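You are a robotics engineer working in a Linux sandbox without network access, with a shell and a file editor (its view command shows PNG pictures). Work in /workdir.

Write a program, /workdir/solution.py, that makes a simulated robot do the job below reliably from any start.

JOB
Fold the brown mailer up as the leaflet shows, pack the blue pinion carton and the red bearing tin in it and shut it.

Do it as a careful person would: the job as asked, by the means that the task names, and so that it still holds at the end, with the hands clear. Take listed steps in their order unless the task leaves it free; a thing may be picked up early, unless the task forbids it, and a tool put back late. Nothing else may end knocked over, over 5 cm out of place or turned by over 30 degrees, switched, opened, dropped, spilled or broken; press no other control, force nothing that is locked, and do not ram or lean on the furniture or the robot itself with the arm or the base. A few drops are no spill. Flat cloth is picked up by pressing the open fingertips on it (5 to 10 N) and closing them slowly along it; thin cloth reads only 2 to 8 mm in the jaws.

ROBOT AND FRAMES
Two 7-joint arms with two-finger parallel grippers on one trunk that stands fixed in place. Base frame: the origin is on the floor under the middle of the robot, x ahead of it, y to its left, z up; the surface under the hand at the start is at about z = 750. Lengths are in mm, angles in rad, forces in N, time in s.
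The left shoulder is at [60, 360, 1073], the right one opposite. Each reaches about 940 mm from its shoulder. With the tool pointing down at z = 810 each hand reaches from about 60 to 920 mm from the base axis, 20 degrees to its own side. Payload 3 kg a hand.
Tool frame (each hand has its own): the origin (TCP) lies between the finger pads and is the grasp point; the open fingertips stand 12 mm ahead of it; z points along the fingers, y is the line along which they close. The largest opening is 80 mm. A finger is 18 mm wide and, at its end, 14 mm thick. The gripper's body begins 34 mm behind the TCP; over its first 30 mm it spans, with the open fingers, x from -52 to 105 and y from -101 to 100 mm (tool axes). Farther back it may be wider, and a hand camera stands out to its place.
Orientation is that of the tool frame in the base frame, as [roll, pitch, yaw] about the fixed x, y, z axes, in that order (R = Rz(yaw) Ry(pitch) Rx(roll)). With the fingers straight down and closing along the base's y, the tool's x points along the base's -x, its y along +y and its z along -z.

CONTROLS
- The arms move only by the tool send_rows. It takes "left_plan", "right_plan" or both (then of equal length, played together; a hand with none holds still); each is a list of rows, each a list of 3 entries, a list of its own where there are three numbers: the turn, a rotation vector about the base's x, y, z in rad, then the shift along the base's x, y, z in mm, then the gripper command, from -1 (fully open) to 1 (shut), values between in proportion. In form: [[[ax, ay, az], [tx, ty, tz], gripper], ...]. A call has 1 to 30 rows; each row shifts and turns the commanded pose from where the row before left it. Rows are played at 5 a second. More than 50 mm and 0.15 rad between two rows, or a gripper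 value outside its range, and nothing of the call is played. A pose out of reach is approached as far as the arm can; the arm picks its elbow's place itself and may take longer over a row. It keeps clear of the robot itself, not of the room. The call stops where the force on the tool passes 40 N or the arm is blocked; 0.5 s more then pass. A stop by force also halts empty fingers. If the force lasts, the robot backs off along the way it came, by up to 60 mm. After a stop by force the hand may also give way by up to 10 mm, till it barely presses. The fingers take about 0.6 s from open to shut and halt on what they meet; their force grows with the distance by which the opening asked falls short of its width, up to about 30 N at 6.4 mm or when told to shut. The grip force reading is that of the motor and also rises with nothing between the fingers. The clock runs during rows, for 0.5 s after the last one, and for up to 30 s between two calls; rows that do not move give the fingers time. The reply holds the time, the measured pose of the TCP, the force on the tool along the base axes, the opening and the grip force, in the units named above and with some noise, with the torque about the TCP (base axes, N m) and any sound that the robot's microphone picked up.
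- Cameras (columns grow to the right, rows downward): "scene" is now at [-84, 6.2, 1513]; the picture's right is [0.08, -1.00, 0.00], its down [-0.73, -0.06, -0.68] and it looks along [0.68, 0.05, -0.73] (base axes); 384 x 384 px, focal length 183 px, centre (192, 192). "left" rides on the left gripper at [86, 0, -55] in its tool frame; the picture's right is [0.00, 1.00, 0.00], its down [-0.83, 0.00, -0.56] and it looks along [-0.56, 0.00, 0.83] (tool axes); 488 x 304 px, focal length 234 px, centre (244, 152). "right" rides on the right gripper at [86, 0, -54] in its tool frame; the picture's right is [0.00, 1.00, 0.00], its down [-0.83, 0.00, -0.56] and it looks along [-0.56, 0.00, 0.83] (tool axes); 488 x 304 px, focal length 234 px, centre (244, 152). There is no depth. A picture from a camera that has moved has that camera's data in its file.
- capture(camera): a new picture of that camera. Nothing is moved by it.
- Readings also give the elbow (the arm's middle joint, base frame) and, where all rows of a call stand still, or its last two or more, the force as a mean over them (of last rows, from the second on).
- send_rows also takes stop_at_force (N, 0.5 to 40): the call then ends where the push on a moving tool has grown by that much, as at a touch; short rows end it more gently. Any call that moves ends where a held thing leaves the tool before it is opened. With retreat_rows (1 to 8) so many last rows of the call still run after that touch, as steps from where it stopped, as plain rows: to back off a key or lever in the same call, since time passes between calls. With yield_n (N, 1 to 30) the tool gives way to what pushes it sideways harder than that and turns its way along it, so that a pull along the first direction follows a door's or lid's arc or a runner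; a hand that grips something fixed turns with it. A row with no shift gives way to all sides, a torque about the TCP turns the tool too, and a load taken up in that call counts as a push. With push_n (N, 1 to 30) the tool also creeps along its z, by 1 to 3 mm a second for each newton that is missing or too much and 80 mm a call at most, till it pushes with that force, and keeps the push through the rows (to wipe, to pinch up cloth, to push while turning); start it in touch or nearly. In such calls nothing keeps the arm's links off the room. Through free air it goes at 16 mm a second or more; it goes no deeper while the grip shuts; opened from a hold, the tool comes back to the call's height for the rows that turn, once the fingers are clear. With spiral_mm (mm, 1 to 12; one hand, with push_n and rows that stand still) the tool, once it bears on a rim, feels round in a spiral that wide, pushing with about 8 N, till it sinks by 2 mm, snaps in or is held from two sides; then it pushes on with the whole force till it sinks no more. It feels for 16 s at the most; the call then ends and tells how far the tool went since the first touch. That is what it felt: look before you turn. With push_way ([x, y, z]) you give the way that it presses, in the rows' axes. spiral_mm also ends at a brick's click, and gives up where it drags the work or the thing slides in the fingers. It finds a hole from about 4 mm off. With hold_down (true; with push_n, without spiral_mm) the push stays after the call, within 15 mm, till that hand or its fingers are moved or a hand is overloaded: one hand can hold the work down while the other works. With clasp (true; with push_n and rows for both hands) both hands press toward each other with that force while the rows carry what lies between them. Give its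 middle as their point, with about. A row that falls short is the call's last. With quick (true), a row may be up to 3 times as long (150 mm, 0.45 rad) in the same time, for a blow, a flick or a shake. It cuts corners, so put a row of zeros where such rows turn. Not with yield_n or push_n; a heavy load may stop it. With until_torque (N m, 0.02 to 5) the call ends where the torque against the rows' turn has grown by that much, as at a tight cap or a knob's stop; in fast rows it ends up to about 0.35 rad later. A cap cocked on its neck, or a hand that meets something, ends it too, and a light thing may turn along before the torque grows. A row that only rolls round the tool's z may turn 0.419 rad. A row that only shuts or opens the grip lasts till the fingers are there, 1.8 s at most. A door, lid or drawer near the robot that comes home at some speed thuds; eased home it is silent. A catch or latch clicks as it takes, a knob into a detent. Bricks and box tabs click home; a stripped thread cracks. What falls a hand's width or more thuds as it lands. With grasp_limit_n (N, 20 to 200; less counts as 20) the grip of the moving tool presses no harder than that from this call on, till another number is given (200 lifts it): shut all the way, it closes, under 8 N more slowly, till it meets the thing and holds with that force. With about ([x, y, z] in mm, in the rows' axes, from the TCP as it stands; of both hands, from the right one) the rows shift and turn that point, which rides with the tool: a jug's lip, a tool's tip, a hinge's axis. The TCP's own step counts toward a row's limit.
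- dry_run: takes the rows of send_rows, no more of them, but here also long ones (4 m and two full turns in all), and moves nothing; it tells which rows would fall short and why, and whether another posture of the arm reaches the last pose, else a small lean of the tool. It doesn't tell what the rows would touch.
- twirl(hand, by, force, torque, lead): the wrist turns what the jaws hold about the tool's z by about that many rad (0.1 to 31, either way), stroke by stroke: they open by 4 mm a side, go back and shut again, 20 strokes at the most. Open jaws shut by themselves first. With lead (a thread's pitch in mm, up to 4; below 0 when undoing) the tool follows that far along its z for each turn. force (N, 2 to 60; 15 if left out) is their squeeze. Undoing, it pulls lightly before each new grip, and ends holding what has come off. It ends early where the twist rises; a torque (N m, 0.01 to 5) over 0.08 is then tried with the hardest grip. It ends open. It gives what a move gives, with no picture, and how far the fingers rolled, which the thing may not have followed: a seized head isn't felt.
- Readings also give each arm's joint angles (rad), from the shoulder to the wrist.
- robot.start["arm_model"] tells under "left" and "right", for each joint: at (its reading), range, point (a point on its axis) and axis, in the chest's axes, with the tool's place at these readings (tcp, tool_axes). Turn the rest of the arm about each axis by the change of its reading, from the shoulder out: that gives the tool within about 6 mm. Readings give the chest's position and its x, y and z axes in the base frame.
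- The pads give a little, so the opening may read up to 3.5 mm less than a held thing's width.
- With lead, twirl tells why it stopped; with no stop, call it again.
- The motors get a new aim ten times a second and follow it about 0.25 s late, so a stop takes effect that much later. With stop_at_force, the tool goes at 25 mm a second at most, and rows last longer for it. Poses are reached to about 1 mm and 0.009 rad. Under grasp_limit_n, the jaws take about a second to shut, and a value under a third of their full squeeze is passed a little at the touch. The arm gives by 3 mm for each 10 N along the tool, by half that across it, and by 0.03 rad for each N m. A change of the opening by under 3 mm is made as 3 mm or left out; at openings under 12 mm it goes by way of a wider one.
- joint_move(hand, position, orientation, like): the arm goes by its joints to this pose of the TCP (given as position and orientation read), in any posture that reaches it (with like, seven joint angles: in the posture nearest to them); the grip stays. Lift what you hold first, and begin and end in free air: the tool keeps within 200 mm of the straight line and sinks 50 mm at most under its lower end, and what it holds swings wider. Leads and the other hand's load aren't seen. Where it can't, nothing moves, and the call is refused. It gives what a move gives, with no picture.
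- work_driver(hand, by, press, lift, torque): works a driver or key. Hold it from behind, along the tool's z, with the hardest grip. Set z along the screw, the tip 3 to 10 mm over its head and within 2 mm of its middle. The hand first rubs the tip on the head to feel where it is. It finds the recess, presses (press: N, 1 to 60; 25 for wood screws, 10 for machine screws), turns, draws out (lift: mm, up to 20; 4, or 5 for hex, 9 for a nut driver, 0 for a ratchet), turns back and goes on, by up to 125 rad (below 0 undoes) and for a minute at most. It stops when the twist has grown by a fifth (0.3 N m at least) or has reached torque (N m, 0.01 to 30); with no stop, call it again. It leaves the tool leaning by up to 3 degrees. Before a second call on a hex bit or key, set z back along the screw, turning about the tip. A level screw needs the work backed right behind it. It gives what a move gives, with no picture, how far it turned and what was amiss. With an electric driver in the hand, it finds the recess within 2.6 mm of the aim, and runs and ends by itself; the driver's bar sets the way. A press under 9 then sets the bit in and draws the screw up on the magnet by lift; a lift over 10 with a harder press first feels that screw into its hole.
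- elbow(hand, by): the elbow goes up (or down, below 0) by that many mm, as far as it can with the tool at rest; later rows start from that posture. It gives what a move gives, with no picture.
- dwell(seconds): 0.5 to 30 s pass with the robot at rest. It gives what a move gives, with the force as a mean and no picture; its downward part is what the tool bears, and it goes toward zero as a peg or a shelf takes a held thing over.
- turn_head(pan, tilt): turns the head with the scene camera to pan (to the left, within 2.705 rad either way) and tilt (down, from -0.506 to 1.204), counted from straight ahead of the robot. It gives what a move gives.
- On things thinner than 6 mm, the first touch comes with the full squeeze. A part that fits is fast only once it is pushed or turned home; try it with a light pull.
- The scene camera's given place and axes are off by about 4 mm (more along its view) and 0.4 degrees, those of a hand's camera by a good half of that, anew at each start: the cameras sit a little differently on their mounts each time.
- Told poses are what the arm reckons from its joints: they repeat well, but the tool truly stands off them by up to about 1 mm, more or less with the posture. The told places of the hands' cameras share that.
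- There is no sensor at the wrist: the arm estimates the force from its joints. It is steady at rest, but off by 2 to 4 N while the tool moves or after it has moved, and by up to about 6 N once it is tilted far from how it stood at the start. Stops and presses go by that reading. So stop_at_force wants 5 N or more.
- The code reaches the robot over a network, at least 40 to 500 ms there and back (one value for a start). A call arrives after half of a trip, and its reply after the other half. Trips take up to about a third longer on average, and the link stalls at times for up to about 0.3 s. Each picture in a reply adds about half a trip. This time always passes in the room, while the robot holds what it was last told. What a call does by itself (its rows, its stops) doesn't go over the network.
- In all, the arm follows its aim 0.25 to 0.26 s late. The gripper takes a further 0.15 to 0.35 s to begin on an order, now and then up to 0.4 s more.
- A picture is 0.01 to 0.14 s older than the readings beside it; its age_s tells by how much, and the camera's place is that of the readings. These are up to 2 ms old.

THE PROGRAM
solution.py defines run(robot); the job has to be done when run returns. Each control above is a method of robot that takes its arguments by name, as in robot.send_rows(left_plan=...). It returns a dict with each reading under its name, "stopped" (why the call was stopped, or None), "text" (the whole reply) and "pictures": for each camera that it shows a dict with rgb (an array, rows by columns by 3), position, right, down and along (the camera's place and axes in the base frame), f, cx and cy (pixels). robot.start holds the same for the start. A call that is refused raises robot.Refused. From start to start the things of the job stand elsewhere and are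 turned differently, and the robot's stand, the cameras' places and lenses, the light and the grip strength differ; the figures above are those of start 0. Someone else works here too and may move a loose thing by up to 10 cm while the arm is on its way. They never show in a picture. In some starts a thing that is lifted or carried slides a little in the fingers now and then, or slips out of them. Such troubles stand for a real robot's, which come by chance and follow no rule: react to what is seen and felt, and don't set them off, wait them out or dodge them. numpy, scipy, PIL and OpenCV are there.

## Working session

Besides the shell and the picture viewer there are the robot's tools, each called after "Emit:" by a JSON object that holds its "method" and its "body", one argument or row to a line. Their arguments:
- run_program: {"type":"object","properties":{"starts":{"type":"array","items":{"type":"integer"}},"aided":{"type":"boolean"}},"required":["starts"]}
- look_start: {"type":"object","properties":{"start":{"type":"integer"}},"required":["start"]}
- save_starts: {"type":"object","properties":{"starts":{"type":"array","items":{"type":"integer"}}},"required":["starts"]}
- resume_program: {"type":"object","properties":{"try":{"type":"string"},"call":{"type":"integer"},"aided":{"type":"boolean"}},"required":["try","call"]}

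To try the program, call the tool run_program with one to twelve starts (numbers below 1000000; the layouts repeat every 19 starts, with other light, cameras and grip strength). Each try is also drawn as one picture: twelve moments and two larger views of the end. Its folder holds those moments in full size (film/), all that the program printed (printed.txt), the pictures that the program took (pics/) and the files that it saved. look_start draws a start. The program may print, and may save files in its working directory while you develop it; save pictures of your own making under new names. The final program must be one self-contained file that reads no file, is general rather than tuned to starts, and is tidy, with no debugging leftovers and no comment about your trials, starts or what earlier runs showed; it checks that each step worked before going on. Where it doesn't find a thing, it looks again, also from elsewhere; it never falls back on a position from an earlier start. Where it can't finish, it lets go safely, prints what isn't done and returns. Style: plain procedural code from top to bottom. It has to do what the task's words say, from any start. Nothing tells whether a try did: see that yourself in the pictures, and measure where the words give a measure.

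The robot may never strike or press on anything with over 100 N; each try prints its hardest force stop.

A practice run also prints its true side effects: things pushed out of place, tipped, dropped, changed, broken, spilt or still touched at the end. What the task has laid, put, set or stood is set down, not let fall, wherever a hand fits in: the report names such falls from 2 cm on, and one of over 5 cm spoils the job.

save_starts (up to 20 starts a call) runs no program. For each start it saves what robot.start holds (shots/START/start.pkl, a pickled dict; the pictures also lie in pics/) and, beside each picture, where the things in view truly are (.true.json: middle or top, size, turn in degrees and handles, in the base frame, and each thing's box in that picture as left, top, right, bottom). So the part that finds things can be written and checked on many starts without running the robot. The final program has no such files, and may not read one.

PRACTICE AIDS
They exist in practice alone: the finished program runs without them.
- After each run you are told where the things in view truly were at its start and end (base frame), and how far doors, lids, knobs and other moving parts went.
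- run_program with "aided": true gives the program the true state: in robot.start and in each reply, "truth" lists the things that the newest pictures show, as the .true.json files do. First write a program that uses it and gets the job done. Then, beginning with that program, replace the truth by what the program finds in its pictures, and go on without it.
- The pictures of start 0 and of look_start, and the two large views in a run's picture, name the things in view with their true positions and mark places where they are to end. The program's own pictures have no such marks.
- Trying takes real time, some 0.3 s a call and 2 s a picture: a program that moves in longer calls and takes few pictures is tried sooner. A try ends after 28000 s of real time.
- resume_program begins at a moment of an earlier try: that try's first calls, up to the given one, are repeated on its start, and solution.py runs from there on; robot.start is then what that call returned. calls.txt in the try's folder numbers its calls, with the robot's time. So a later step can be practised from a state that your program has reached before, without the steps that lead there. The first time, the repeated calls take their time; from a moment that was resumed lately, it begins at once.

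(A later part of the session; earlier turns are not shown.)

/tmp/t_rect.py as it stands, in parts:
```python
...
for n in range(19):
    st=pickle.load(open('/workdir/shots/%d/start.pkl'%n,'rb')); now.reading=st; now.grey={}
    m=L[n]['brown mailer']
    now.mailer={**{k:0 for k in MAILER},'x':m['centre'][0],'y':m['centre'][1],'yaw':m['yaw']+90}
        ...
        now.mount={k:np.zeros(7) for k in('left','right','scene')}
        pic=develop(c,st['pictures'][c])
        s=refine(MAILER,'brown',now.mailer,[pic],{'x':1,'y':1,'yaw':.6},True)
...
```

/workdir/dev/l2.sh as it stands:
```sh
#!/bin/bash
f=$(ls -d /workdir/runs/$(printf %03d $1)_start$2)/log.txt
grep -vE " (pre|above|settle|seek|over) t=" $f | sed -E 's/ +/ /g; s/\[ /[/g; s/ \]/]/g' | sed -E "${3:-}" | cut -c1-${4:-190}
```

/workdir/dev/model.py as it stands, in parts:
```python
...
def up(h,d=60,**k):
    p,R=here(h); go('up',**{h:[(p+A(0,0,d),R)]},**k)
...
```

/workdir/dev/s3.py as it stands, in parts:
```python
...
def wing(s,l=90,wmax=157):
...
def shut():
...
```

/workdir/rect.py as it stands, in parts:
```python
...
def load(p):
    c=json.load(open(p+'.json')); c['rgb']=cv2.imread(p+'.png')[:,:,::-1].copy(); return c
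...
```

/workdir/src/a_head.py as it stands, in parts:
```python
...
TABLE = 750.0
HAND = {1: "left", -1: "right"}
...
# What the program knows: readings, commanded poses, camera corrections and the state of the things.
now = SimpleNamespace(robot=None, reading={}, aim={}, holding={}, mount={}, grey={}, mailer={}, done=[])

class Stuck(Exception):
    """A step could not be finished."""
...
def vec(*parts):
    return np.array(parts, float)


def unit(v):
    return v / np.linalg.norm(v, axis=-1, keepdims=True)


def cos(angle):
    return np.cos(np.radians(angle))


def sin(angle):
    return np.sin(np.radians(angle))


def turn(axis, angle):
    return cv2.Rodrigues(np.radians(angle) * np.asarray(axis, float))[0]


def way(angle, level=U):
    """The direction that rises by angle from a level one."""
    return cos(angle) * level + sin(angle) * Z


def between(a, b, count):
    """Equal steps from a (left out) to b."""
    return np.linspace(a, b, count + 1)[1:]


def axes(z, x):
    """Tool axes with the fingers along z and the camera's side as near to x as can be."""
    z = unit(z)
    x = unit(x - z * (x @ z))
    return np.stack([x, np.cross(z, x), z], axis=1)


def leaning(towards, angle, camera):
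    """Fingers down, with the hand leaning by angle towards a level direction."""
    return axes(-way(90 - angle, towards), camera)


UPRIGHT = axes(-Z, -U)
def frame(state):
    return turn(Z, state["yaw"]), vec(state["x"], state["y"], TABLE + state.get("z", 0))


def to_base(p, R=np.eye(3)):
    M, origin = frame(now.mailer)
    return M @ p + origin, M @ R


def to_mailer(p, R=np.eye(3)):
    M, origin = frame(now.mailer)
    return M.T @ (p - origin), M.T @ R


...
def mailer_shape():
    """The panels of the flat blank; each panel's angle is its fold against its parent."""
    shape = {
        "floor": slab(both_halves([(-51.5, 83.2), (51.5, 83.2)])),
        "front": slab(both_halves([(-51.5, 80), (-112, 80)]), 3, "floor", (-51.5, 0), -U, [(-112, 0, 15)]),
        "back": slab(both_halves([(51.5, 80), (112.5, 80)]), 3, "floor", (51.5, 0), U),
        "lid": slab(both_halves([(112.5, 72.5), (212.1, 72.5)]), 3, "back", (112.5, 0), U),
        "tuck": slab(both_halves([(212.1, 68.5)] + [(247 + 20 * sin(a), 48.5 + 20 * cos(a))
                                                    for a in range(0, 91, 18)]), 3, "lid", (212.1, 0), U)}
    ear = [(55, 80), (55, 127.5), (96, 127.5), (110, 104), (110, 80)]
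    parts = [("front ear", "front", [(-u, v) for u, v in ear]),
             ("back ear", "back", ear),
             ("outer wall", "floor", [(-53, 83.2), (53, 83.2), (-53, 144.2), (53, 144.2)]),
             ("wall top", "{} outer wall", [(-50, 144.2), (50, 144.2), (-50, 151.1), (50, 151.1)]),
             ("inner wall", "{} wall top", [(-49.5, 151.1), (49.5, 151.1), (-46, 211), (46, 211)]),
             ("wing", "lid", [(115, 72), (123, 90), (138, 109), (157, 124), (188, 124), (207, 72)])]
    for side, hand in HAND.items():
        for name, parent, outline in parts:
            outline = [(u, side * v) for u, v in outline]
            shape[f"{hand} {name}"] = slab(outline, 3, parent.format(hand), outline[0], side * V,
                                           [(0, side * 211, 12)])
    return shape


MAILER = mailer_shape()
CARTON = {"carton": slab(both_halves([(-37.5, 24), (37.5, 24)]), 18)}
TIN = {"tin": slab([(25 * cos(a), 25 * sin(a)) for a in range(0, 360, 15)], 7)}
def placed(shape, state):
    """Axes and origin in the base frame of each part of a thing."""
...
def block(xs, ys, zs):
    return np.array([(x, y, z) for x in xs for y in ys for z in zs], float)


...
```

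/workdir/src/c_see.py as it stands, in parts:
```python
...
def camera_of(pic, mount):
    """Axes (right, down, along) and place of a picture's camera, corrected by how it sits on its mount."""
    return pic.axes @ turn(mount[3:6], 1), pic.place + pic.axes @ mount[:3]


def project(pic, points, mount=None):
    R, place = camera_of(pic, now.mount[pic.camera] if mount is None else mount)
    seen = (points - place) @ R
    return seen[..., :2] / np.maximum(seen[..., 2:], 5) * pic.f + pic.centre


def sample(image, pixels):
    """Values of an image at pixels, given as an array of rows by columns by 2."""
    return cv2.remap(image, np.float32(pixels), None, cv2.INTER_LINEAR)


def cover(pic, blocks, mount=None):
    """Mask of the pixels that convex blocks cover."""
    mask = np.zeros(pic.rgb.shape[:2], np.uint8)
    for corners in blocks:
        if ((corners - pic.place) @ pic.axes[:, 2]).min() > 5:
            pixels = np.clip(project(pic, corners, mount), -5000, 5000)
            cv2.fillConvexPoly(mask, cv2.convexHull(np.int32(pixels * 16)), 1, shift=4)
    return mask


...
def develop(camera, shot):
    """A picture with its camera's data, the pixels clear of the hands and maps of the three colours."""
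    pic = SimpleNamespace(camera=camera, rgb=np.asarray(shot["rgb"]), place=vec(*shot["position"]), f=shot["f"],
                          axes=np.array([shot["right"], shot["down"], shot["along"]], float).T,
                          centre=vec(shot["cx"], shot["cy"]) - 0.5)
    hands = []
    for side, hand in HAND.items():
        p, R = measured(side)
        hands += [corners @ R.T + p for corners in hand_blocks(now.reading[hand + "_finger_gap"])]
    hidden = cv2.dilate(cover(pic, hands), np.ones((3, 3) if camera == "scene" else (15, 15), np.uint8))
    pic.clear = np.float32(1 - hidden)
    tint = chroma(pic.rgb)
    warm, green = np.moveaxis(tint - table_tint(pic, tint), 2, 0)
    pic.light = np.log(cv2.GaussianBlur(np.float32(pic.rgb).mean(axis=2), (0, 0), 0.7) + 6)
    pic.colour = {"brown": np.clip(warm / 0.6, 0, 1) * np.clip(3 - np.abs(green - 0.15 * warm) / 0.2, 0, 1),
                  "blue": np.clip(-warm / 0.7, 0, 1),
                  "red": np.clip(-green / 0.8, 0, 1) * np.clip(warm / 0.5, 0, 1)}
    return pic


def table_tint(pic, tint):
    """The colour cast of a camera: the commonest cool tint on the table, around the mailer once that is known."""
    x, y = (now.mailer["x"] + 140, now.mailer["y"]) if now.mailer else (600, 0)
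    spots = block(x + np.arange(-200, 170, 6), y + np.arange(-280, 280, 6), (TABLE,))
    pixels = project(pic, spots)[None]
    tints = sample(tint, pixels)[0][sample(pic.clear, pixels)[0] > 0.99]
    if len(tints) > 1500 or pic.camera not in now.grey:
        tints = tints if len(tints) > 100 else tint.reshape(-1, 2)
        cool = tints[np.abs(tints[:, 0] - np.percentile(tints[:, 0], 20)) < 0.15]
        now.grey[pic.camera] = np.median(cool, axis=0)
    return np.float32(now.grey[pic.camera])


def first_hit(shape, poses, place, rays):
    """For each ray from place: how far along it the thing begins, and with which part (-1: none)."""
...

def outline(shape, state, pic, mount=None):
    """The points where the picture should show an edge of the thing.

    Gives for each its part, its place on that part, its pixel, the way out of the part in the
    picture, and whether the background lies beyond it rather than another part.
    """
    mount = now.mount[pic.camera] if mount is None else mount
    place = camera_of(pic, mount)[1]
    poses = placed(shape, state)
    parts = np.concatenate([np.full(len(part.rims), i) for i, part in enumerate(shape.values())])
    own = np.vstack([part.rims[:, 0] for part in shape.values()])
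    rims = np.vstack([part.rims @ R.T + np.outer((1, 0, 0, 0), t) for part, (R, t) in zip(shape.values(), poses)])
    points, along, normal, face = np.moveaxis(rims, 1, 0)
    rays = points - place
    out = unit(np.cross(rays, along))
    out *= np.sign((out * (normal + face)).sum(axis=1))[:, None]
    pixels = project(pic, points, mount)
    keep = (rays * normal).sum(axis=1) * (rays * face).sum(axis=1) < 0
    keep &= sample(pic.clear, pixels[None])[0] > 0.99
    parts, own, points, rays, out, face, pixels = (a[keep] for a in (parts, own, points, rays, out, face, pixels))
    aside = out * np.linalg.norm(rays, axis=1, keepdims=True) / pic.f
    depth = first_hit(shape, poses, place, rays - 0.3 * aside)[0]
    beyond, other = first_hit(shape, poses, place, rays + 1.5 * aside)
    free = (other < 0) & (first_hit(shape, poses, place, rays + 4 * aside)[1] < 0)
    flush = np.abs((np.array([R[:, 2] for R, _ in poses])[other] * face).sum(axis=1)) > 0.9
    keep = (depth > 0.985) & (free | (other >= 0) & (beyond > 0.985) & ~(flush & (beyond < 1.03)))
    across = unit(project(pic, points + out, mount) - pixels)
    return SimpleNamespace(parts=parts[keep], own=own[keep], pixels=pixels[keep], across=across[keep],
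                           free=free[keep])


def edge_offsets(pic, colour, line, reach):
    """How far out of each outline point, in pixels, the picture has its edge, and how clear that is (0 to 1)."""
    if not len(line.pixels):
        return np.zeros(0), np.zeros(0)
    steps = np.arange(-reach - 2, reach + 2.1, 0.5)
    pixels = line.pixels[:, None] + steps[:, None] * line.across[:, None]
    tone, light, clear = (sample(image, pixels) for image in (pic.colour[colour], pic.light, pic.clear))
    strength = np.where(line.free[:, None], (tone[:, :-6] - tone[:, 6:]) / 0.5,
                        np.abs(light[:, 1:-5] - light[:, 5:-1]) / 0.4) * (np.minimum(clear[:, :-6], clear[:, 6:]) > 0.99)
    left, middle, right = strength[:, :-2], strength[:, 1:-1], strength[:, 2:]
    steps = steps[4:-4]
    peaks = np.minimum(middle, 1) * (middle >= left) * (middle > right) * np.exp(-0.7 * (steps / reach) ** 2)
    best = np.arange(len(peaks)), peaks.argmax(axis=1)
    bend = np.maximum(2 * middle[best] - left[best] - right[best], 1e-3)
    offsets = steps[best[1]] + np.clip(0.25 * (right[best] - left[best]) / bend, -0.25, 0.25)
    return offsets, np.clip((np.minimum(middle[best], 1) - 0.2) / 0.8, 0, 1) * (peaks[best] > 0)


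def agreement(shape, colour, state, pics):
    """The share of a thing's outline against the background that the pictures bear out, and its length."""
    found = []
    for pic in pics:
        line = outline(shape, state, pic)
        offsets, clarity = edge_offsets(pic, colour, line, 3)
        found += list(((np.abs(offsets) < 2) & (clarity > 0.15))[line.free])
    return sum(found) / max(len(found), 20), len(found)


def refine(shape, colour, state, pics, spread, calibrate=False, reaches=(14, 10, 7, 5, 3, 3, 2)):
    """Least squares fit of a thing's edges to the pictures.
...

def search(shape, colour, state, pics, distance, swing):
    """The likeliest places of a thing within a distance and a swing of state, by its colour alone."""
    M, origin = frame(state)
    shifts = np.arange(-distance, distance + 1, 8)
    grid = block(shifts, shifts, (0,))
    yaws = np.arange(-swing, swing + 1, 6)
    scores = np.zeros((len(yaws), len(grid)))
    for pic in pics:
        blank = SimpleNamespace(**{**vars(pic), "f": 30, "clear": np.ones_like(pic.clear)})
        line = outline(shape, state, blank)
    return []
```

View /workdir/m.png

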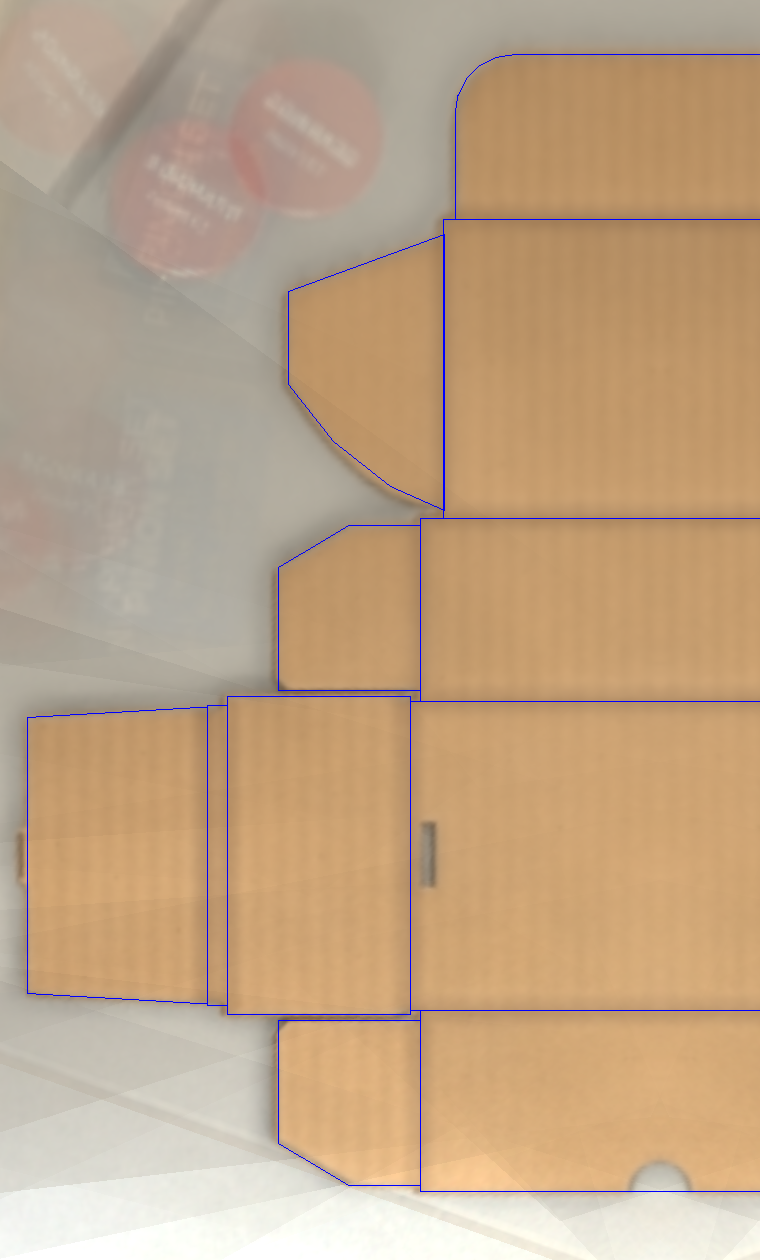

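```bash
cd /workdir; sed -i 's|np.clip(warm / 0.6, 0, 1) \* np.clip(3|np.clip(warm / 0.5, 0, 1) * np.clip(3|' src/c_see.py
sed -i 's|\[(115, 72), (123, 90), (138, 109), (157, 124), (188, 124), (207, 72)\]|[(114.5, 72), (118, 84), (126, 98.5), (139, 112.5), (156.5, 124), (188, 124), (207, 72)]|' src/a_head.py
cat > /tmp/t_res.py <<'EOF'
exec(open('/tmp/t_rect.py').read().split("acc=")[0])
res={}; names=list(MAILER); bias=[]
for n in range(19):
    st=pickle.load(open('/workdir/shots/%d/start.pkl'%n,'rb')); now.reading=st; now.grey={}
    m=L[n]['brown mailer']
    now.mailer={**{k:0 for k in MAILER},'x':m['centre'][0],'y':m['centre'][1],'yaw':m['yaw']+90}
    for c in('left','right'):
        now.mount={k:np.zeros(7) for k in('left','right','scene')}
        pic=develop(c,st['pictures'][c])
        s=refine(MAILER,'brown',now.mailer,[pic],{'x':1,'y':1,'yaw':.6},True); bias.append(now.mount[c])
        ln=outline(MAILER,s,pic); off,cl=edge_offsets(pic,'brown',ln,3); M,o=frame(s)
        if len(off)<130: continue
        for p,own,d,k,a,px,f in zip(ln.parts,ln.own,off,cl,ln.across,ln.pixels,ln.free):
            if not f or k<.3: continue
            part=MAILER[names[p]]; r=part.rims[np.argmin(np.linalg.norm(part.rims[:,0]-own,axis=1))]; nn=r[2]
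            g=(project(pic,M@(own+nn)+o)-px)@a
            sg=np.sign(own[1]) or 1
            key=(names[p].replace('left ','').replace('right ',''),round(np.degrees(np.arctan2(nn[1]*sg+1e-9,nn[0]))))
            res.setdefault(key,[]).append((d-now.mount[c][6])/g)
for k in sorted(res): print(k,len(res[k]),'%.2f sd %.2f'%(np.median(res[k]),np.std(res[k])))
print(np.mean(bias,0).round(2),np.std(bias,0).round(2))
EOF
python3 /tmp/t_res.py
```

```text
('back', 90) 30 0.71 sd 0.58
('back ear', 0) 214 -0.03 sd 0.59
('back ear', 31) 314 -0.93 sd 0.36
('back ear', 90) 368 0.16 sd 0.63
('front', 90) 12 0.63 sd 0.70
('front', 180) 97 0.37 sd 0.23
('front ear', 90) 98 0.31 sd 0.67
('front ear', 149) 48 -1.17 sd 0.59
('front ear', 180) 34 -0.29 sd 0.65
('inner wall', 3) 418 -0.01 sd 0.40
('inner wall', 90) 320 -0.06 sd 0.35
('inner wall', 177) 177 -0.07 sd 0.47
('lid', 0) 37 0.69 sd 1.08
('lid', 90) 106 0.59 sd 0.70
('outer wall', 0) 122 0.39 sd 0.43
('outer wall', 90) 27 1.33 sd 0.66
('outer wall', 180) 47 0.43 sd 0.49
('tuck', 0) 640 0.70 sd 0.48
('tuck', 9) 102 -0.15 sd 0.45
('tuck', 27) 102 -0.78 sd 0.36
('tuck', 45) 102 -1.17 sd 0.38
('tuck', 63) 102 -1.22 sd 0.33
('tuck', 81) 102 -1.03 sd 0.35
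('tuck', 90) 460 -0.62 sd 0.67
('wall top', 0) 62 -0.47 sd 1.34
('wall top', 90) 1 3.73 sd 0.00
('wall top', 180) 24 -0.72 sd 0.66
('wing', 20) 721 -0.12 sd 0.53
('wing', 90) 374 0.44 sd 0.43
('wing', 123) 236 -0.52 sd 0.37
('wing', 137) 245 -0.37 sd 0.42
('wing', 151) 179 0.40 sd 0.45
('wing', 164) 14 0.41 sd 0.39
[-0.2   0.42  0.29  0.   -0.03 -0.02 -0.43] [1.32 1.05 1.55 0.09 0.12 0.08 0.18]
```

```bash
cd /workdir; for r in 22 27 30 34; do echo == $r; dev/l2.sh $r 5 's/ p\[.*g[0-9.]+//; s/ t=[0-9]+//; s/ \|.*//' 110 | grep -E "snap|held|^[0-9]+ (off|open|back) " | head -16; done; grep -h -m3 -o "stopped[^,]*,[^,]*" runs/022_start5/calls.txt | head -3; grep -h STOP runs/0[23]*/log.txt | sed -E 's/.*STOP//' | cut -c1-170 | sed -E 's/[0-9.]+/N/g' | sort | uniq -c | sort -rn | head -6
```

```text
== 22
2 snap right
16 held 4 F=129
17 back r F=74
21 snap left F=74
39 held 1.5 F=74 Lid=2 tuck=101
43 held 3 F=74 B=75 Lid=8 tuck=-7
45 open l F=74 B=40 Lid=1 tuck=22
46 off l F=74 B=36 Lid=1 tuck=21
50 held 4 F=74 B=132 Lid=-85
51 back l F=74 B=77 Lid=-39 tuck=21
52 open l F=74 B=70 Lid=-41 tuck=21
53 off l F=74 B=70 Lid=-41 tuck=21
58 snap right F=74
65 held 3 F=87 B=66 rfe=166
66 back r F=87 B=66 rfe=96
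70 held 3 F=86 B=55 rfe=96 rbe=168 Lid=-50 rw=-2
== 27
2 snap right F=74
9 held 3 F=87 B=66 rfe=155
10 back r F=87 B=66 rfe=90
14 held 3 F=87 B=68 rfe=90 rbe=152 Lid=-48 rw=-2
15 back r F=87 B=61 rfe=90 rbe=88 rw=-2
20 snap left B=61 rfe=90 rbe=88 rw=-2
27 held 3 F=86 B=62 lfe=154 rfe=89 rbe=88
28 back l F=86 B=62 lfe=89 rfe=89 rbe=88
32 held 3 F=86 B=66 lfe=89 rfe=89 lbe=156 rbe=88 Lid=-48 lw=-1
33 back l F=87 B=61 lfe=89 rfe=89 lbe=90 rbe=88 lw=-1
35 snap left F=87 B=61 lfe=89 rfe=89 lbe=90 rbe=88
53 held 2 F=86 B=61 lfe=89 rfe=89 lbe=90 rbe=88 lO=3 lT=9 lI=133
54 back l F=86 B=61 lfe=89 rfe=89 lbe=90 rbe=88 lT=1 lI=75
58 held 4 F=86 B=61 lfe=93 rfe=89 lbe=90 rbe=88 lO=91 lI=17 lw=-1
59 back l F=86 B=61 lfe=89 rfe=89 lbe=90 rbe=88 lO=58 lI=43 lw=-1
60 open l F=86 B=61 lfe=89 rfe=89 lbe=90 rbe=88 lO=50 lI=42 lw=-1
== 30
2 snap left F=87 B=61 lfe=89 rfe=89 lbe=90 rbe=88
13 held 3 F=86 B=61 lfe=89 rfe=89 lbe=90 rbe=88 lT=31 lI=146
14 back l F=86 B=61 lfe=89 rfe=89 lbe=90 rbe=88 lO=5 lT=17 lI=84
18 held 4 F=87 B=61 lfe=92 rfe=89 lbe=90 rbe=88 lO=90 lT=12 lI=3 rO=2 lw=-1
19 back l F=87 B=61 lfe=89 rfe=89 lbe=90 rbe=88 lO=59 lT=12 lI=27 rO=2 lw=-1
20 open l F=86 B=61 lfe=89 rfe=89 lbe=90 rbe=88 lO=50 lT=12 lI=27 rO=1 lw=-1
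21 off l F=86 B=61 lfe=89 rfe=89 lbe=90 rbe=88 lO=50 lT=12 lI=27 rO=1
25 snap right F=75 B=61 lfe=89 rfe=89 lbe=90 rbe=88 lO=50 lT=12 lI=27 rO=1 Lid=-48 lw=-1
28 back r F=75 B=76 lfe=89 rfe=89 lbe=90 rbe=89 lO=50 lT=12 lI=27 rO=1 Lid=-48 lw=-1
35 snap right F=88 B=89 rfe=90 rbe=89 lO=50 lT=12 lI=27 rO=1 Lid=-47 lw=-1 rw=-1
56 snap left F=75 B=68 lfe=81 rfe=89 lbe=76 rbe=88 lO=4 lT=69 lI=28 Lid=-47 lw=-1
57 held 1 F=75 B=68 lfe=81 rfe=89 lbe=76 rbe=88 lO=4 lT=69 lI=28 Lid=-47 lw=-1
58 open l F=75 B=68 lfe=81 rfe=89 lbe=76 rbe=88 lO=3 lT=69 lI=29 Lid=-47 lw=-1
60 snap left F=75 B=68 lfe=81 rfe=89 lbe=76 rbe=88 lO=16 lT=63 lI=21 Lid=-47 lw=-1
63 snap right F=75 B=68 lfe=81 rfe=89 lbe=76 rbe=88 lO=16 lT=63 lI=21 Lid=-47 lw=-1 rw=-1
== 34
3 snap left F=88 B=88 lfe=89 rfe=88 lbe=89 lO=90 lT=93 lI=86 Lid=-47 lw=-1 rw=-1
8 snap right F=88 B=88 rfe=88 rbe=88 lO=90 lT=93 lI=87 Lid=-47 lw=-1
21 held 3 F=87 B=87 rfe=88 rbe=88 lO=90 lT=92 lI=87 rT=21 rI=154 lw=-1 rw=-3
22 back r F=87 B=88 rfe=88 rbe=88 lO=90 lT=92 lI=87 rT=8 rI=90 Lid=-47 lw=-1 rw=-1
23 snap right F=87 B=88 rfe=88 rbe=88 lO=90 lT=92 lI=87 rT=8 rI=90 Lid=-47 lw=-1 rw=-1
28 held 4 F=88 B=88 rfe=90 rbe=90 lO=90 lT=92 lI=87 rO=90 rT=6 rI=10 Lid=-47 rw=-1
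29 back r F=88 B=88 rfe=90 rbe=88 lO=90 lT=92 lI=87 rO=58 rT=7 rI=37 Lid=-47 rw=-1
30 open r F=88 B=88 rfe=90 rbe=88 lO=90 lT=92 lI=87 rO=50 rT=7 rI=36 Lid=-47 rw=-1
31 off r F=88 B=88 rfe=90 rbe=88 lO=90 lT=92 lI=87 rO=50 rT=7 rI=36 Lid=-47 rw=-1
32 snap right F=88 B=88 rfe=90 lbe=89 rbe=88 lO=90 lT=92 lI=87 rO=50 rT=7 rI=36 rw=-1
48 open r F=89 B=89 rfe=89 rbe=89 lO=90 lT=92 lI=88 rO=90 rT=80 rI=100 Lid=-47 rw=-1
50 snap right F=89 B=89 rfe=89 rbe=89 lO=90 lT=92 lI=88 rO=90 rT=80 rI=100 Lid=-47 rw=-1
51 snap left F=89 B=89 rfe=89 rbe=89 lO=90 lT=92 lI=88 rO=90 rT=80 rI=100 Lid=-47 rw=-1
      9  stopped in row N (right hand):  limit at N N ; reset F=N lfe=N rfe=N lbe=N rbe=N lI=N rT=N rI=N | N N N yN tN
      7  stopped in row N (right hand):  limit at N N ; reset F=N B=N lfe=N rfe=N lO=N lT=N lI=N rO=N rT=N rI=N Lid=-N rw=-N | -N N N y-N tN
      5  stopped in row N (left hand):  limit at N N ; reset F=N B=N lfe=N rfe=N lbe=N rbe=N lO=N lT=N lI=N lw=-N rw=-N | N -N N y-N tN hardest press of base, trunk or 
      4  stopped in row N (left hand):  limit at N N ; reset F=N B=N lfe=N rfe=N lbe=N rbe=N lO=N lI=N rO=N lw=-N rw=-N | N -N N y-N tN
      4  stopped in row N (left hand):  limit at N N ; reset F=N B=N lbe=N rbe=N lO=N lT=N lI=N Lid=-N tuck=N lw=-N rw=-N | N N N yN tN
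      4  stopped in row N (left hand):  limit at N N  (hand on the other arm); reset F=N B=N lfe=N rfe=N lbe=N rbe=N lO=N lI=N rO=N lw=-N rw=-N | N -N N y-N tN
```

```bash
cd /workdir; python3 - <<'EOF'
s=open('src/a_head.py').read()
s=s.replace('[(-51.5, 80), (-112, 80)]','[(-51.5, 80.3), (-112.4, 80.3)]').replace('[(51.5, 80), (112.5, 80)]','[(51.5, 80.3), (112.5, 80.3)]')
s=s.replace('[(112.5, 72.5), (212.1, 72.5)]','[(112.5, 73), (212.1, 73)]')
s=s.replace('''[(212.1, 68.5)] + [(247 + 20 * sin(a), 48.5 + 20 * cos(a))
                                                    for a in range(0, 91, 18)]''','''[(212.1, 68)] + [(245.6 + 22 * sin(a), 46 + 22 * cos(a))
                                                  for a in range(0, 91, 18)]''')
s=s.replace('ear = [(55, 80), (55, 127.5), (96, 127.5), (110, 104), (110, 80)]','ear = [(55, 80), (55, 127.7), (94.8, 127.7), (110, 102), (110, 80)]')
s=s.replace('[(-53, 83.2), (53, 83.2), (-53, 144.2), (53, 144.2)]','[(-53.3, 83.2), (53.3, 83.2), (-53.3, 144.2), (53.3, 144.2)]')
s=s.replace('[(-50, 144.2), (50, 144.2), (-50, 151.1), (50, 151.1)]','[(-49.5, 144.2), (49.5, 144.2), (-49.5, 151.1), (49.5, 151.1)]')
s=s.replace('[(114.5, 72), (118, 84), (126, 98.5), (139, 112.5), (156.5, 124), (188, 124), (207, 72)]','[(114.3, 72), (117.6, 84), (125.8, 98.5), (139.4, 112.3), (157.5, 124.3), (187.8, 124.3),\n                              (207, 72)]')
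s=s.replace('now = SimpleNamespace(robot=None, reading={}, aim={}, holding={}, mount={}, grey={}, mailer={}, done=[])',
'now = SimpleNamespace(robot=None, reading={}, aim={}, trim={}, holding={}, mount={}, grey={},\n                      mailer={}, spread={}, items={})')
open('src/a_head.py','w').write(s)
EOF
cat > src/b_move.py <<'EOF'


# ---------------------------------------------------------------- moving
# A pose is (TCP, tool axes, opening of the fingers).

def call(name, **arguments):
    reply = getattr(now.robot, name)(**arguments)
    now.reading.update(reply)
    return reply


def measured(side):
    angles = now.reading[HAND[side] + "_orientation"]
    return vec(*now.reading[HAND[side] + "_position"]), Rotation.from_euler("xyz", angles).as_matrix()


def aimed(side):
    p, R, gap = now.aim[side]
    return (*to_mailer(p + now.trim[side], R), gap)


def force(side):
    return frame(now.mailer)[0].T @ now.reading[HAND[side] + "_force"]


def opening(side):
    return now.reading[HAND[side] + "_finger_gap"]


def put(part, point, R, gap):
    """The pose that has a part of the hand (in tool axes) at a point."""
    return point - R @ vec(*part), R, gap


def shifted(pose, shift):
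    return pose[0] + shift, pose[1], pose[2]


def opened(pose, gap):
    return pose[0], pose[1], gap


def backed(pose, distance):
    return shifted(pose, -distance * pose[1][:, 2])


def rows_between(start, end, step, twist):
    spin = Rotation.from_matrix(end[1] @ start[1].T).as_rotvec(degrees=True)
    count = int(max(np.linalg.norm(end[0] - start[0]) / step, np.linalg.norm(spin) / twist)) + 1
    return [(start[0] + share * (end[0] - start[0]), turn(spin, share) @ start[1], end[2])
            for share in between(0, 1, count)]


def play(side, path, retries):
    """Send a path in the base frame, and take it up again after a stop by force. Gives the replies' text."""
    text = ""
    while path:
        rows = path[:30]
        plan = [[Rotation.from_matrix(R @ R0.T).as_rotvec().tolist(), (p - p0).tolist(), float(1 - gap / 40)]
                for (p0, R0, _), (p, R, gap) in zip([now.aim[side]] + rows, rows)]
        reply = call("send_rows", **{HAND[side] + "_plan": plan})
        text += reply["text"]
        now.aim[side] = rows[-1]
        if "out of reach" in reply["text"]:
            now.aim[side] = (*measured(side), rows[-1][2])
            if np.linalg.norm(measured(side)[0] - rows[-1][0]) > 15:
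                raise Stuck(f"the {HAND[side]} hand cannot get to where it has to work")
        if not reply["stopped"]:
            path = path[30:]
            continue
        for each in HAND:
            now.aim[each] = (*measured(each), now.aim[each][2])
        if -side in now.holding and retries >= 0:
            play(-side, rows_between(now.aim[-side], now.holding[-side], 2, 8), -1)
        if retries <= 0:
            break
        retries -= 1
        row = re.search(r"row (\d+)", reply["stopped"])
        path = path[max(0, int(row[1]) - 2) if row else 0:]
        path = rows_between(now.aim[side], path[0], 8, 8) + path[1:]
    return text


def move(side, poses, step=40, twist=8, rest=0, retries=3):
    """Go through poses in straight lines, at most step mm and twist degrees a row, then rest some rows."""
    path = [now.aim[side]]
    for p, R, gap in poses:
        p, R = to_base(p, R)
        path += rows_between(path[-1], (p - now.trim[side], R, gap), step, twist)
    return play(side, path[1:] + path[-1:] * rest, retries)


def grip(side, *gaps):
    """Open or shut the fingers by stages where the hand is."""
    move(side, [opened(aimed(side), gap) for gap in gaps], rest=4)


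def lift(side, height):
    move(side, [shifted(aimed(side), height * Z)])


def trim(side):
    """Note how far the free hand rests from its aim; later moves make up for that."""
    now.trim[side] = measured(side)[0] - now.aim[side][0]


def arm_chain(side, joints):
    """TCP, tool axes, and a point and the direction of each joint's axis, for these joint angles."""
    model = now.robot.start["arm_model"][HAND[side]]
    R, t, points, directions = np.eye(3), vec(*now.robot.start["chest position"]), [], []
    for point, axis, angle in zip(np.array(model["point"]), unit(np.array(model["axis"])), joints - model["at"]):
        points.append(R @ point + t)
        directions.append(R @ axis)
        spin = turn(axis, np.degrees(angle))
        R, t = R @ spin, t + R @ (point - spin @ point)
    return R @ model["tcp"] + t, R @ np.array(model["tool_axes"]).T, np.array(points), np.array(directions)


def posture(side, p, R):
    """Joint angles that reach a pose with the elbow up and the forearm little twisted."""
    low, high = np.array(now.robot.start["arm_model"][HAND[side]]["range"]).T
    freedom = vec(1, 1, 0.05, 1, 1, 1, 1)
    choices = []
    for roll in np.linspace(low[6] + 0.8, high[6] - 0.8, 3):
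        joints = vec(np.arctan2(p[1] - 360 * side, p[0] - 60), 0.3, 0, 2.1, 0, 0.8, roll)
        for _ in range(40):
            tcp, tool, points, directions = arm_chain(side, joints)
            miss = np.r_[(p - tcp) / 300, Rotation.from_matrix(R @ tool.T).as_rotvec()]
            J = np.vstack([np.cross(directions, tcp - points).T / 300, directions.T]) * freedom
            step = J.T @ np.linalg.solve(J @ J.T + 1e-4 * np.eye(6), miss) * freedom
            joints = np.clip(joints + np.clip(step, -0.3, 0.3), low + 0.05, high - 0.05)
        choices.append((100 * np.abs(miss).max() + abs(joints[4]) + abs(joints[2]), joints.tolist()))
    return min(choices)[1]


def travel(side, pose):
    """Go through free air to a pose, arriving in a good posture."""
    p, R = to_base(*pose[:2])
    now.trim[side] = np.zeros(3)
    try:
        reply = call("joint_move", hand=HAND[side], position=p.tolist(), like=posture(side, p, R),
                     orientation=Rotation.from_matrix(R).as_euler("xyz").tolist())
        now.aim[side] = (*(measured(side) if reply["stopped"] else (p, R)), now.aim[side][2])
    except now.robot.Refused:
        pass
    if now.aim[side][2] != pose[2] or np.linalg.norm(now.aim[side][0] - p) > 0.1:
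        move(side, [pose])


def park(side):
    """Take a hand up and aside, its camera on the work."""
    travel(side, (*to_mailer(vec(470, 290 * side, TABLE + 270), leaning(side * V, 0, side * V)), 80))


def wait(seconds):
    call("dwell", seconds=seconds)
EOF
python3 - <<'EOF'
s=open('/workdir/src/c_see.py').read()
i=s.index('def outline(');j=s.index('def edge_offsets(')
s=s[:i]+'''def outline(shape, state, pic, mount=None):
    """The points of a thing that make an edge as seen from a picture's camera.

    Gives for each its part, its place on that part and in the base frame, the way out of the part
    across the view, the last two also in the picture, and whether the background lies beyond it
    (free) rather than another part.
    """
    mount = now.mount[pic.camera] if mount is None else mount
    place = camera_of(pic, mount)[1]
    poses = placed(shape, state)
    parts = np.concatenate([np.full(len(part.rims), i) for i, part in enumerate(shape.values())])
    own = np.vstack([part.rims[:, 0] for part in shape.values()])
    rims = np.vstack([part.rims @ R.T + np.outer((1, 0, 0, 0), t) for part, (R, t) in zip(shape.values(), poses)])
    grazed = (((rims[:, :1] - place) * rims[:, 2:]).sum(axis=2)).prod(axis=1) < 0
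    parts, own, (points, along, normal, face) = parts[grazed], own[grazed], np.moveaxis(rims[grazed], 1, 0)
    rays = points - place
    out = unit(np.cross(rays, along))
    out *= np.sign((out * (normal + face)).sum(axis=1))[:, None]
    aside = out * np.linalg.norm(rays, axis=1, keepdims=True) / pic.f
    depth = first_hit(shape, poses, place, rays - 0.3 * aside)[0]
    beyond, other = first_hit(shape, poses, place, rays + 1.5 * aside)
    free = (other < 0) & (first_hit(shape, poses, place, rays + 4 * aside)[1] < 0)
    flush = np.abs((np.array([R[:, 2] for R, _ in poses])[other] * face).sum(axis=1)) > 0.9
    keep = (depth > 0.985) & (free | (other >= 0) & (beyond > 0.985) & ~(flush & (beyond < 1.03)))
    pixels = project(pic, points[keep], mount)
    return SimpleNamespace(parts=parts[keep], own=own[keep], points=points[keep], out=out[keep], free=free[keep],
                           pixels=pixels, across=unit(project(pic, (points + out)[keep], mount) - pixels))


'''+s[j:]
s=s.replace('''    if not len(line.pixels):
        return np.zeros(0), np.zeros(0)
''','')
s=s.replace("found += list(((np.abs(offsets) < 2) & (clarity > 0.15))[line.free])","found += list(((np.abs(offsets) < 2) & (clarity > 0.15))[line.free & in_view(pic, line.pixels)])")
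s=s.replace('''def cover(''','''def in_view(pic, pixels):
    return sample(pic.clear, pixels[None])[0] > 0.99


def cover(''')
s=s.replace('''    pixels = project(pic, spots)[None]
    tints = sample(tint, pixels)[0][sample(pic.clear, pixels)[0] > 0.99]''','''    pixels = project(pic, spots)
    tints = sample(tint, pixels[None])[0][in_view(pic, pixels)]''')
s=s.replace("    pic.clear = np.float32(1 - hidden)\n","    pic.clear = np.float32(np.pad(1 - hidden[3:-3, 3:-3], 3))\n")
s=s[:s.index('def search(')]+'''def search(shape, colour, state, pics, distance, swing):
    """The best fit of a thing anywhere within a distance and a swing of state."""
    origin = frame(state)[1]
    shifts = np.arange(-distance, distance + 1, 8)
    grid = block(shifts, shifts, (0,))
    yaws = np.arange(-swing, swing + 1, 5)
    scores = np.zeros((len(yaws), len(grid)))
    for pic in pics:
        line = outline(shape, state, pic)
        chosen = np.flatnonzero(line.free)[::1 + line.free.sum() // 80]
        for row, yaw in zip(scores, yaws):
            inside, outside = (project(pic, (line.points + by * line.out - origin)[chosen] @ turn(Z, yaw).T
                                       + origin + grid[:, None]) for by in (-8, 8))
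            row += ((sample(pic.colour[colour], inside) - sample(pic.colour[colour], outside))
                    * sample(pic.clear, inside) * sample(pic.clear, outside)).sum(axis=1)
    fits = []
    for _ in range(3):
        turned, spot = np.unravel_index(scores.argmax(), scores.shape)
        scores[:, np.linalg.norm(grid - grid[spot], axis=1) < 30] = -np.inf
        guess = {**state, "x": state["x"] + grid[spot, 0], "y": state["y"] + grid[spot, 1],
                 "yaw": state["yaw"] + yaws[turned]}
        fits.append(refine(shape, colour, guess, pics, {"x": 10, "y": 10, "yaw": 6 if swing else 0.01}))
    return max(fits, key=lambda fit: agreement(shape, colour, fit, pics)[0])


def fold_score(state, pics):
    """How well the mailer in this state fills the brown of the pictures and nothing else."""
    blocks = [part.corners @ R.T + t for part, (R, t) in zip(MAILER.values(), placed(MAILER, state))]
    return sum(float((cover(pic, blocks) * pic.clear * (pic.colour["brown"] - 0.45)).sum()) for pic in pics)


def pictures(*cameras):
    return [develop(camera, call("capture", camera=camera)["pictures"][camera]) for camera in cameras]


def expect(folds, spread=8):
    """Note the angles that a step should have left, and how far off they may be."""
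    now.mailer.update(folds)
    now.spread.update(dict.fromkeys(folds, spread))


def fit_mailer(state, pics, unsure):
    """Fit place and folds; unsure gives the range of angles to try for folds that may not have come off."""
    if unsure:
        state = refine(MAILER, "brown", state, pics, {"x": 3, "y": 3, "yaw": 2}, reaches=(7, 4))
    for name, (low, high) in list(unsure.items()) * min(len(unsure), 2):
        tries = [{**state, name: angle} for angle in range(low, high + 1, 4)]
        state = max(tries, key=lambda s: fold_score(s, pics) - abs(s[name] - now.mailer[name]))
    return refine(MAILER, "brown", state, pics, {"x": 5, "y": 5, "yaw": 3, **now.spread, **dict.fromkeys(unsure, 6)})


def look(*sides, unsure={}):
    """Fit the mailer to new pictures from these hands. Gives how far it is from where it was thought to be."""
    cameras = [HAND[side] for side in sides]
    pics = pictures(*cameras)
    state = fit_mailer(now.mailer, pics, unsure)
    for more in (["scene"], list(HAND.values()), None):
        share, length = agreement(MAILER, "brown", state, pics)
        if share > 0.7 and length > 25:
            break
        if more is None:
            raise Stuck("the mailer cannot be made out in the pictures")
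        pics += pictures(*more)
        state = fit_mailer(search(MAILER, "brown", now.mailer, pics, 130, 45), pics, unsure)
    moved = np.linalg.norm(frame(state)[1] - frame(now.mailer)[1]) + abs(state["yaw"] - now.mailer["yaw"])
    now.mailer = state
    now.spread = {name: min(spread, 3) for name, spread in {**now.spread, **dict.fromkeys(unsure, 3)}.items()}
    return moved
'''
open('/workdir/src/c_see.py','w').write(s)
EOF
cat > src/d_steps.py <<'EOF'


# ---------------------------------------------------------------- finding the things

ITEMS = {1: ("blue pinion carton", CARTON, "blue", 0, 48), -1: ("red bearing tin", TIN, "red", 10, 50)}


def over_side(side, u=20, v=160, z=200):
    """A pose from which a hand's camera has the mailer in view from that hand's side."""
    return vec(u, side * v, z), leaning(side * V, 0, side * V), 80


def find_item(side, pics, around, distance):
    """The state of the item that this hand is to pack, or None."""
    _, shape, colour, height, _ = ITEMS[side]
    guess = {"z": height, "yaw": 0, **around}
    state = search(shape, colour, guess, pics, distance, 90 if shape is CARTON else 0)
    share, length = agreement(shape, colour, state, pics)
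    return state if share > 0.6 and length > 15 else None


def survey():
    """Find the blank, learn from it how the hands' cameras sit, and find the two items."""
    pics = [develop(camera, shot) for camera, shot in now.robot.start["pictures"].items()]
    flat = {**dict.fromkeys(MAILER, 0), "x": 480, "y": 0, "yaw": 0}
    now.mailer = search(MAILER, "brown", flat, pics, 240, 90)
    seen_first = agreement(MAILER, "brown", now.mailer, pics)[0] > 0.6
    now.first_x = now.mailer["x"] if seen_first else None
    for attempt in range(4):
        if attempt or not seen_first:
            for side in HAND:
                park(side)
            now.mailer = search(MAILER, "brown", flat, pictures("scene", *HAND.values()), 240, 90)
        park(-1)
        pics = []
        for side in HAND:
            for pose in ((vec(-60, 40 * side, 270), UPRIGHT, 80), over_side(side, 80, 140, 240),
                         over_side(side, 10, 120, 150)):
                travel(side, pose)
                wait(0.5)
                pics += pictures(HAND[side])
            park(side)
        now.mailer = refine(MAILER, "brown", now.mailer, pics, {"x": 10, "y": 10, "yaw": 5}, calibrate=True)
        if min(agreement(MAILER, "brown", now.mailer, [pic])[0] for pic in pics) > 0.8:
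            break
    else:
        raise Stuck("the flat mailer was not found")
    pics += pictures("scene", *HAND.values())
    for side in HAND:
        now.items[side] = find_item(side, pics, {"x": 600, "y": 210 * side}, 200)


# ---------------------------------------------------------------- holding the mailer

def below_tcp(R, gap):
    """How far the lowest corner of the fingertips is below the TCP."""
    return -(block((-8.8, 8.8), (-gap / 2 - 14, gap / 2 + 14), (12,)) @ R[2]).min()


def hold_floor(side, u, v, R, gap, slant):
    """Press the floor panel to the table with both fingertips. False if the mailer isn't there any more."""
    touch = vec(u, v, 3 + below_tcp(R, gap)), R, gap
    travel(side, shifted(touch, 110 * Z))
    move(side, [shifted(touch, 25 * Z)])
    if look(-side) > 5:
        lift(side, 100)
        return False
    move(side, [shifted(touch, 3 * Z)], rest=2)
    trim(side)
    move(side, [shifted(touch, -1.5 * Z)], step=0.7)
    move(side, [shifted(touch, slant * U - 8 * Z)], step=2)
    now.holding[side] = now.aim[side]
    return True


def take_front(side):
    """Take the front wall between the fingers, from above and from this hand's side, and stand it up."""
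    pose = vec(-54.2, 55 * side, 54), turn(V, -3) @ leaning(side * V, 35, side * V), 60
    away = 54 * cos(min(now.mailer["front"], 87)) / sin(min(now.mailer["front"], 87)) * 0.6
    travel(side, shifted(pose, vec(-away, 15 * side, 90)))
    move(side, [shifted(pose, -away * U)], step=25)
    move(side, [opened(shifted(pose, -share * away * U), gap)
                for share, gap in zip((1, 0.75, 0.5, 0.25, 0), (45, 30, 20, 10, 0))], rest=4)
    expect({"front": 87}, 2)


def hold_front(side):
    take_front(side)
    move(side, [shifted(aimed(side), -4 * Z)], step=2)
    now.holding[side] = now.aim[side]


def let_front(side):
    rise = 4 if now.holding.pop(side, None) else 0
    move(side, [shifted(aimed(side), rise * Z)])
    grip(side, 40)
    move(side, [shifted(aimed(side), vec(0, 30 * side, 90))])
    if now.mailer["left outer wall"] < 80:
        expect({"front": 75}, 4)


def release(side, height=100):
    """Lift a hand that presses."""
    now.holding.pop(side, None)
    move(side, [shifted(aimed(side), 12 * Z)], step=4)
    lift(side, height)


def slide(side, goal):
    """Pull the mailer by its front wall to a place on the table, square to the robot."""
    travel(-side, over_side(-side))
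    look(-side)
    take_front(side)
    for _ in range(3):
        look(-side)
        start, target = vec(now.mailer["x"], now.mailer["y"], now.mailer["yaw"]), vec(*goal, 0)
        if np.abs(target - start).max() < 3:
            break
        hold, path = aimed(side), []
        lift(-side, 40)
        for x, y, yaw in between(start, target, 8):
            M, origin = frame({"x": x, "y": y, "yaw": yaw})
            path.append((*to_mailer(M @ hold[0] + origin, M @ hold[1]), 0))
        if np.linalg.norm(target - start) > 20:
            park(-side)
        move(side, path, step=8, twist=2, rest=2)
        now.mailer.update(x=goal[0], y=goal[1], yaw=0)
        travel(-side, over_side(-side))
    let_front(side)


def work_place():
    """Where the blank is within easy reach of both hands and clear of the items."""
    spots = [vec(item["x"], item["y"]) if item else vec(700, 240 * side) for side, item in now.items.items()]
    ideal = vec(np.clip(now.first_x or now.mailer["x"], 410, 480), (spots[0][1] + spots[1][1] - 67) / 2)

    def cost(place):
        room = min(np.linalg.norm(np.maximum(np.abs(spot - place - (middle, 0)) - half, 0)) - radius
                   for spot, radius in zip(spots, (45, 27)) for middle, half in ((-30, (85, 215)), (-30, (35, 245)),
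                                                                                 (160, (110, 128))))
        return np.linalg.norm((place - ideal) * (1, 0.7)) - 3 * min(room, 10)

    return min(block(ideal[0] + np.arange(-20, 31, 5), np.arange(-90, 51, 5), (0,))[:, :2], key=cost)


# ---------------------------------------------------------------- folding the walls

def nail(hinge, out, s, z, lean=0):
    """Fingers nearly shut, with their tips' inner corner at s out from a hinge and at height z."""
    return put((-8.8, 0, 12), hinge + s * out + z * Z, leaning(out, lean, out), 12)


def on_face(radius, angle):
    """Distance from its hinge and height of a point on the underside of a raised panel."""
    return radius * cos(angle) + 1.5 * sin(angle), 1.5 + radius * sin(angle) - 1.5 * cos(angle)


def pry(side, panel, length, finger, lean=0, top=55):
    """Raise a flat panel by pressing a fingertip against its cut edge and swinging that up.

    finger(s, z, lean) is the pose with the fingertip at s out from the hinge and at height z.
    """
    pose = finger(0, 0, 0)
    out = finger(1, 0, 0)[0] - pose[0]
    table = below_tcp(*pose[1:]) - pose[0][2]
    move(side, [finger(length + 5, table + 30, 0), finger(length + 5, table + 3.5, 0)], rest=1)
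    trim(side)
    idle = force(side) @ out
    move(side, [finger(length + 5, table - 1.5, 0)], step=1, retries=0)
    table += np.clip(to_mailer(measured(side)[0])[0][2] - finger(length + 5, table, 0)[0][2], -1.2, 1.2)
    for _ in range(5):
        ready = finger(length + 5, table + 1.1, 0)
        move(side, [ready], step=2)
        for _ in range(3):
            miss = to_mailer(measured(side)[0])[0] - ready[0]
            if abs(miss[2]) < 0.35 and np.linalg.norm(miss) < 1.2:
                break
            trim(side)
            move(side, [ready], step=3, rest=1)
        trim(side)
        bite = length - 2.5
        move(side, [finger(length + 0.5, table + 1.1, 0), finger(bite, table + 0.5, 0)], step=2.5)
        for _ in range(2):
            push = force(side) @ out - idle
            if push < 4.5:
                bite -= min(3, (6 - push) / 2)
                move(side, [finger(bite, table + 0.5, 0)], step=2.5)
        move(side, [finger(bite, table - 2.5, 0)], step=1, retries=0)
        move(side, [finger((bite - a / 16) * cos(a), table + (bite - a / 16) * sin(a), lean * a / top)
                    for a in (0, 2, 6, 11, 17, 24, 31, 39, 47, top)], step=10, retries=1)
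        move(side, [finger(length * 0.71, length * 0.71 + 2, lean), finger(length * 0.87 + 4, length / 2 + 4, lean / 2),
                    finger(length + 5, length * 0.3, 0), finger(length + 5, table + 5, 0)], step=12)
        expect({panel: 28})
        look(side, unsure={panel: (0, 70)})
        if now.mailer[panel] > 16:
            return
    raise Stuck(f"the {panel} would not come up off the table")


def fold_front():
    """Raise the front wall and bend it over so that it stays up."""
    v = -30 if now.mailer["yaw"] > 0 else 30
    hinge = vec(-51.5, v, 0)
    for _ in range(4):
        travel(-1, (vec(-125, v, 130), UPRIGHT, 80))
        look(-1)
        if hold_floor(1, 33, -v / 2, leaning(U, 20, U), 80, -2):
            break
    else:
        raise Stuck("the mailer does not stay where it is")
    look(-1)
    pry(-1, "front", 60.5, lambda s, z, lean: nail(hinge, -U, s, z, lean), lean=15)
    push = [nail(hinge, -U, *on_face(48, a), 20) for a in np.linspace(35, 133, 8)]
    move(-1, [nail(hinge, -U, 56, 8, 5), nail(hinge, -U, 50, 16, 12)] + push, step=12)
    wait(4)
    move(-1, push[:2:-1] + [nail(hinge, -U, 35, 55, 20), nail(hinge, -U, 40, 130, 20)], step=14, rest=2)
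    release(1)
    park(-1)
    travel(1, over_side(1))
    expect({"front": 74})
    look(1, unsure={"front": (0, 110)})
    if now.mailer["front"] < 55:
        raise Stuck("the front wall does not stay up")


def on_flat_tuck(back, lid, tuck, gap=0):
    """The tuck between the fingers from its free edge; the angles are the panels' directions."""
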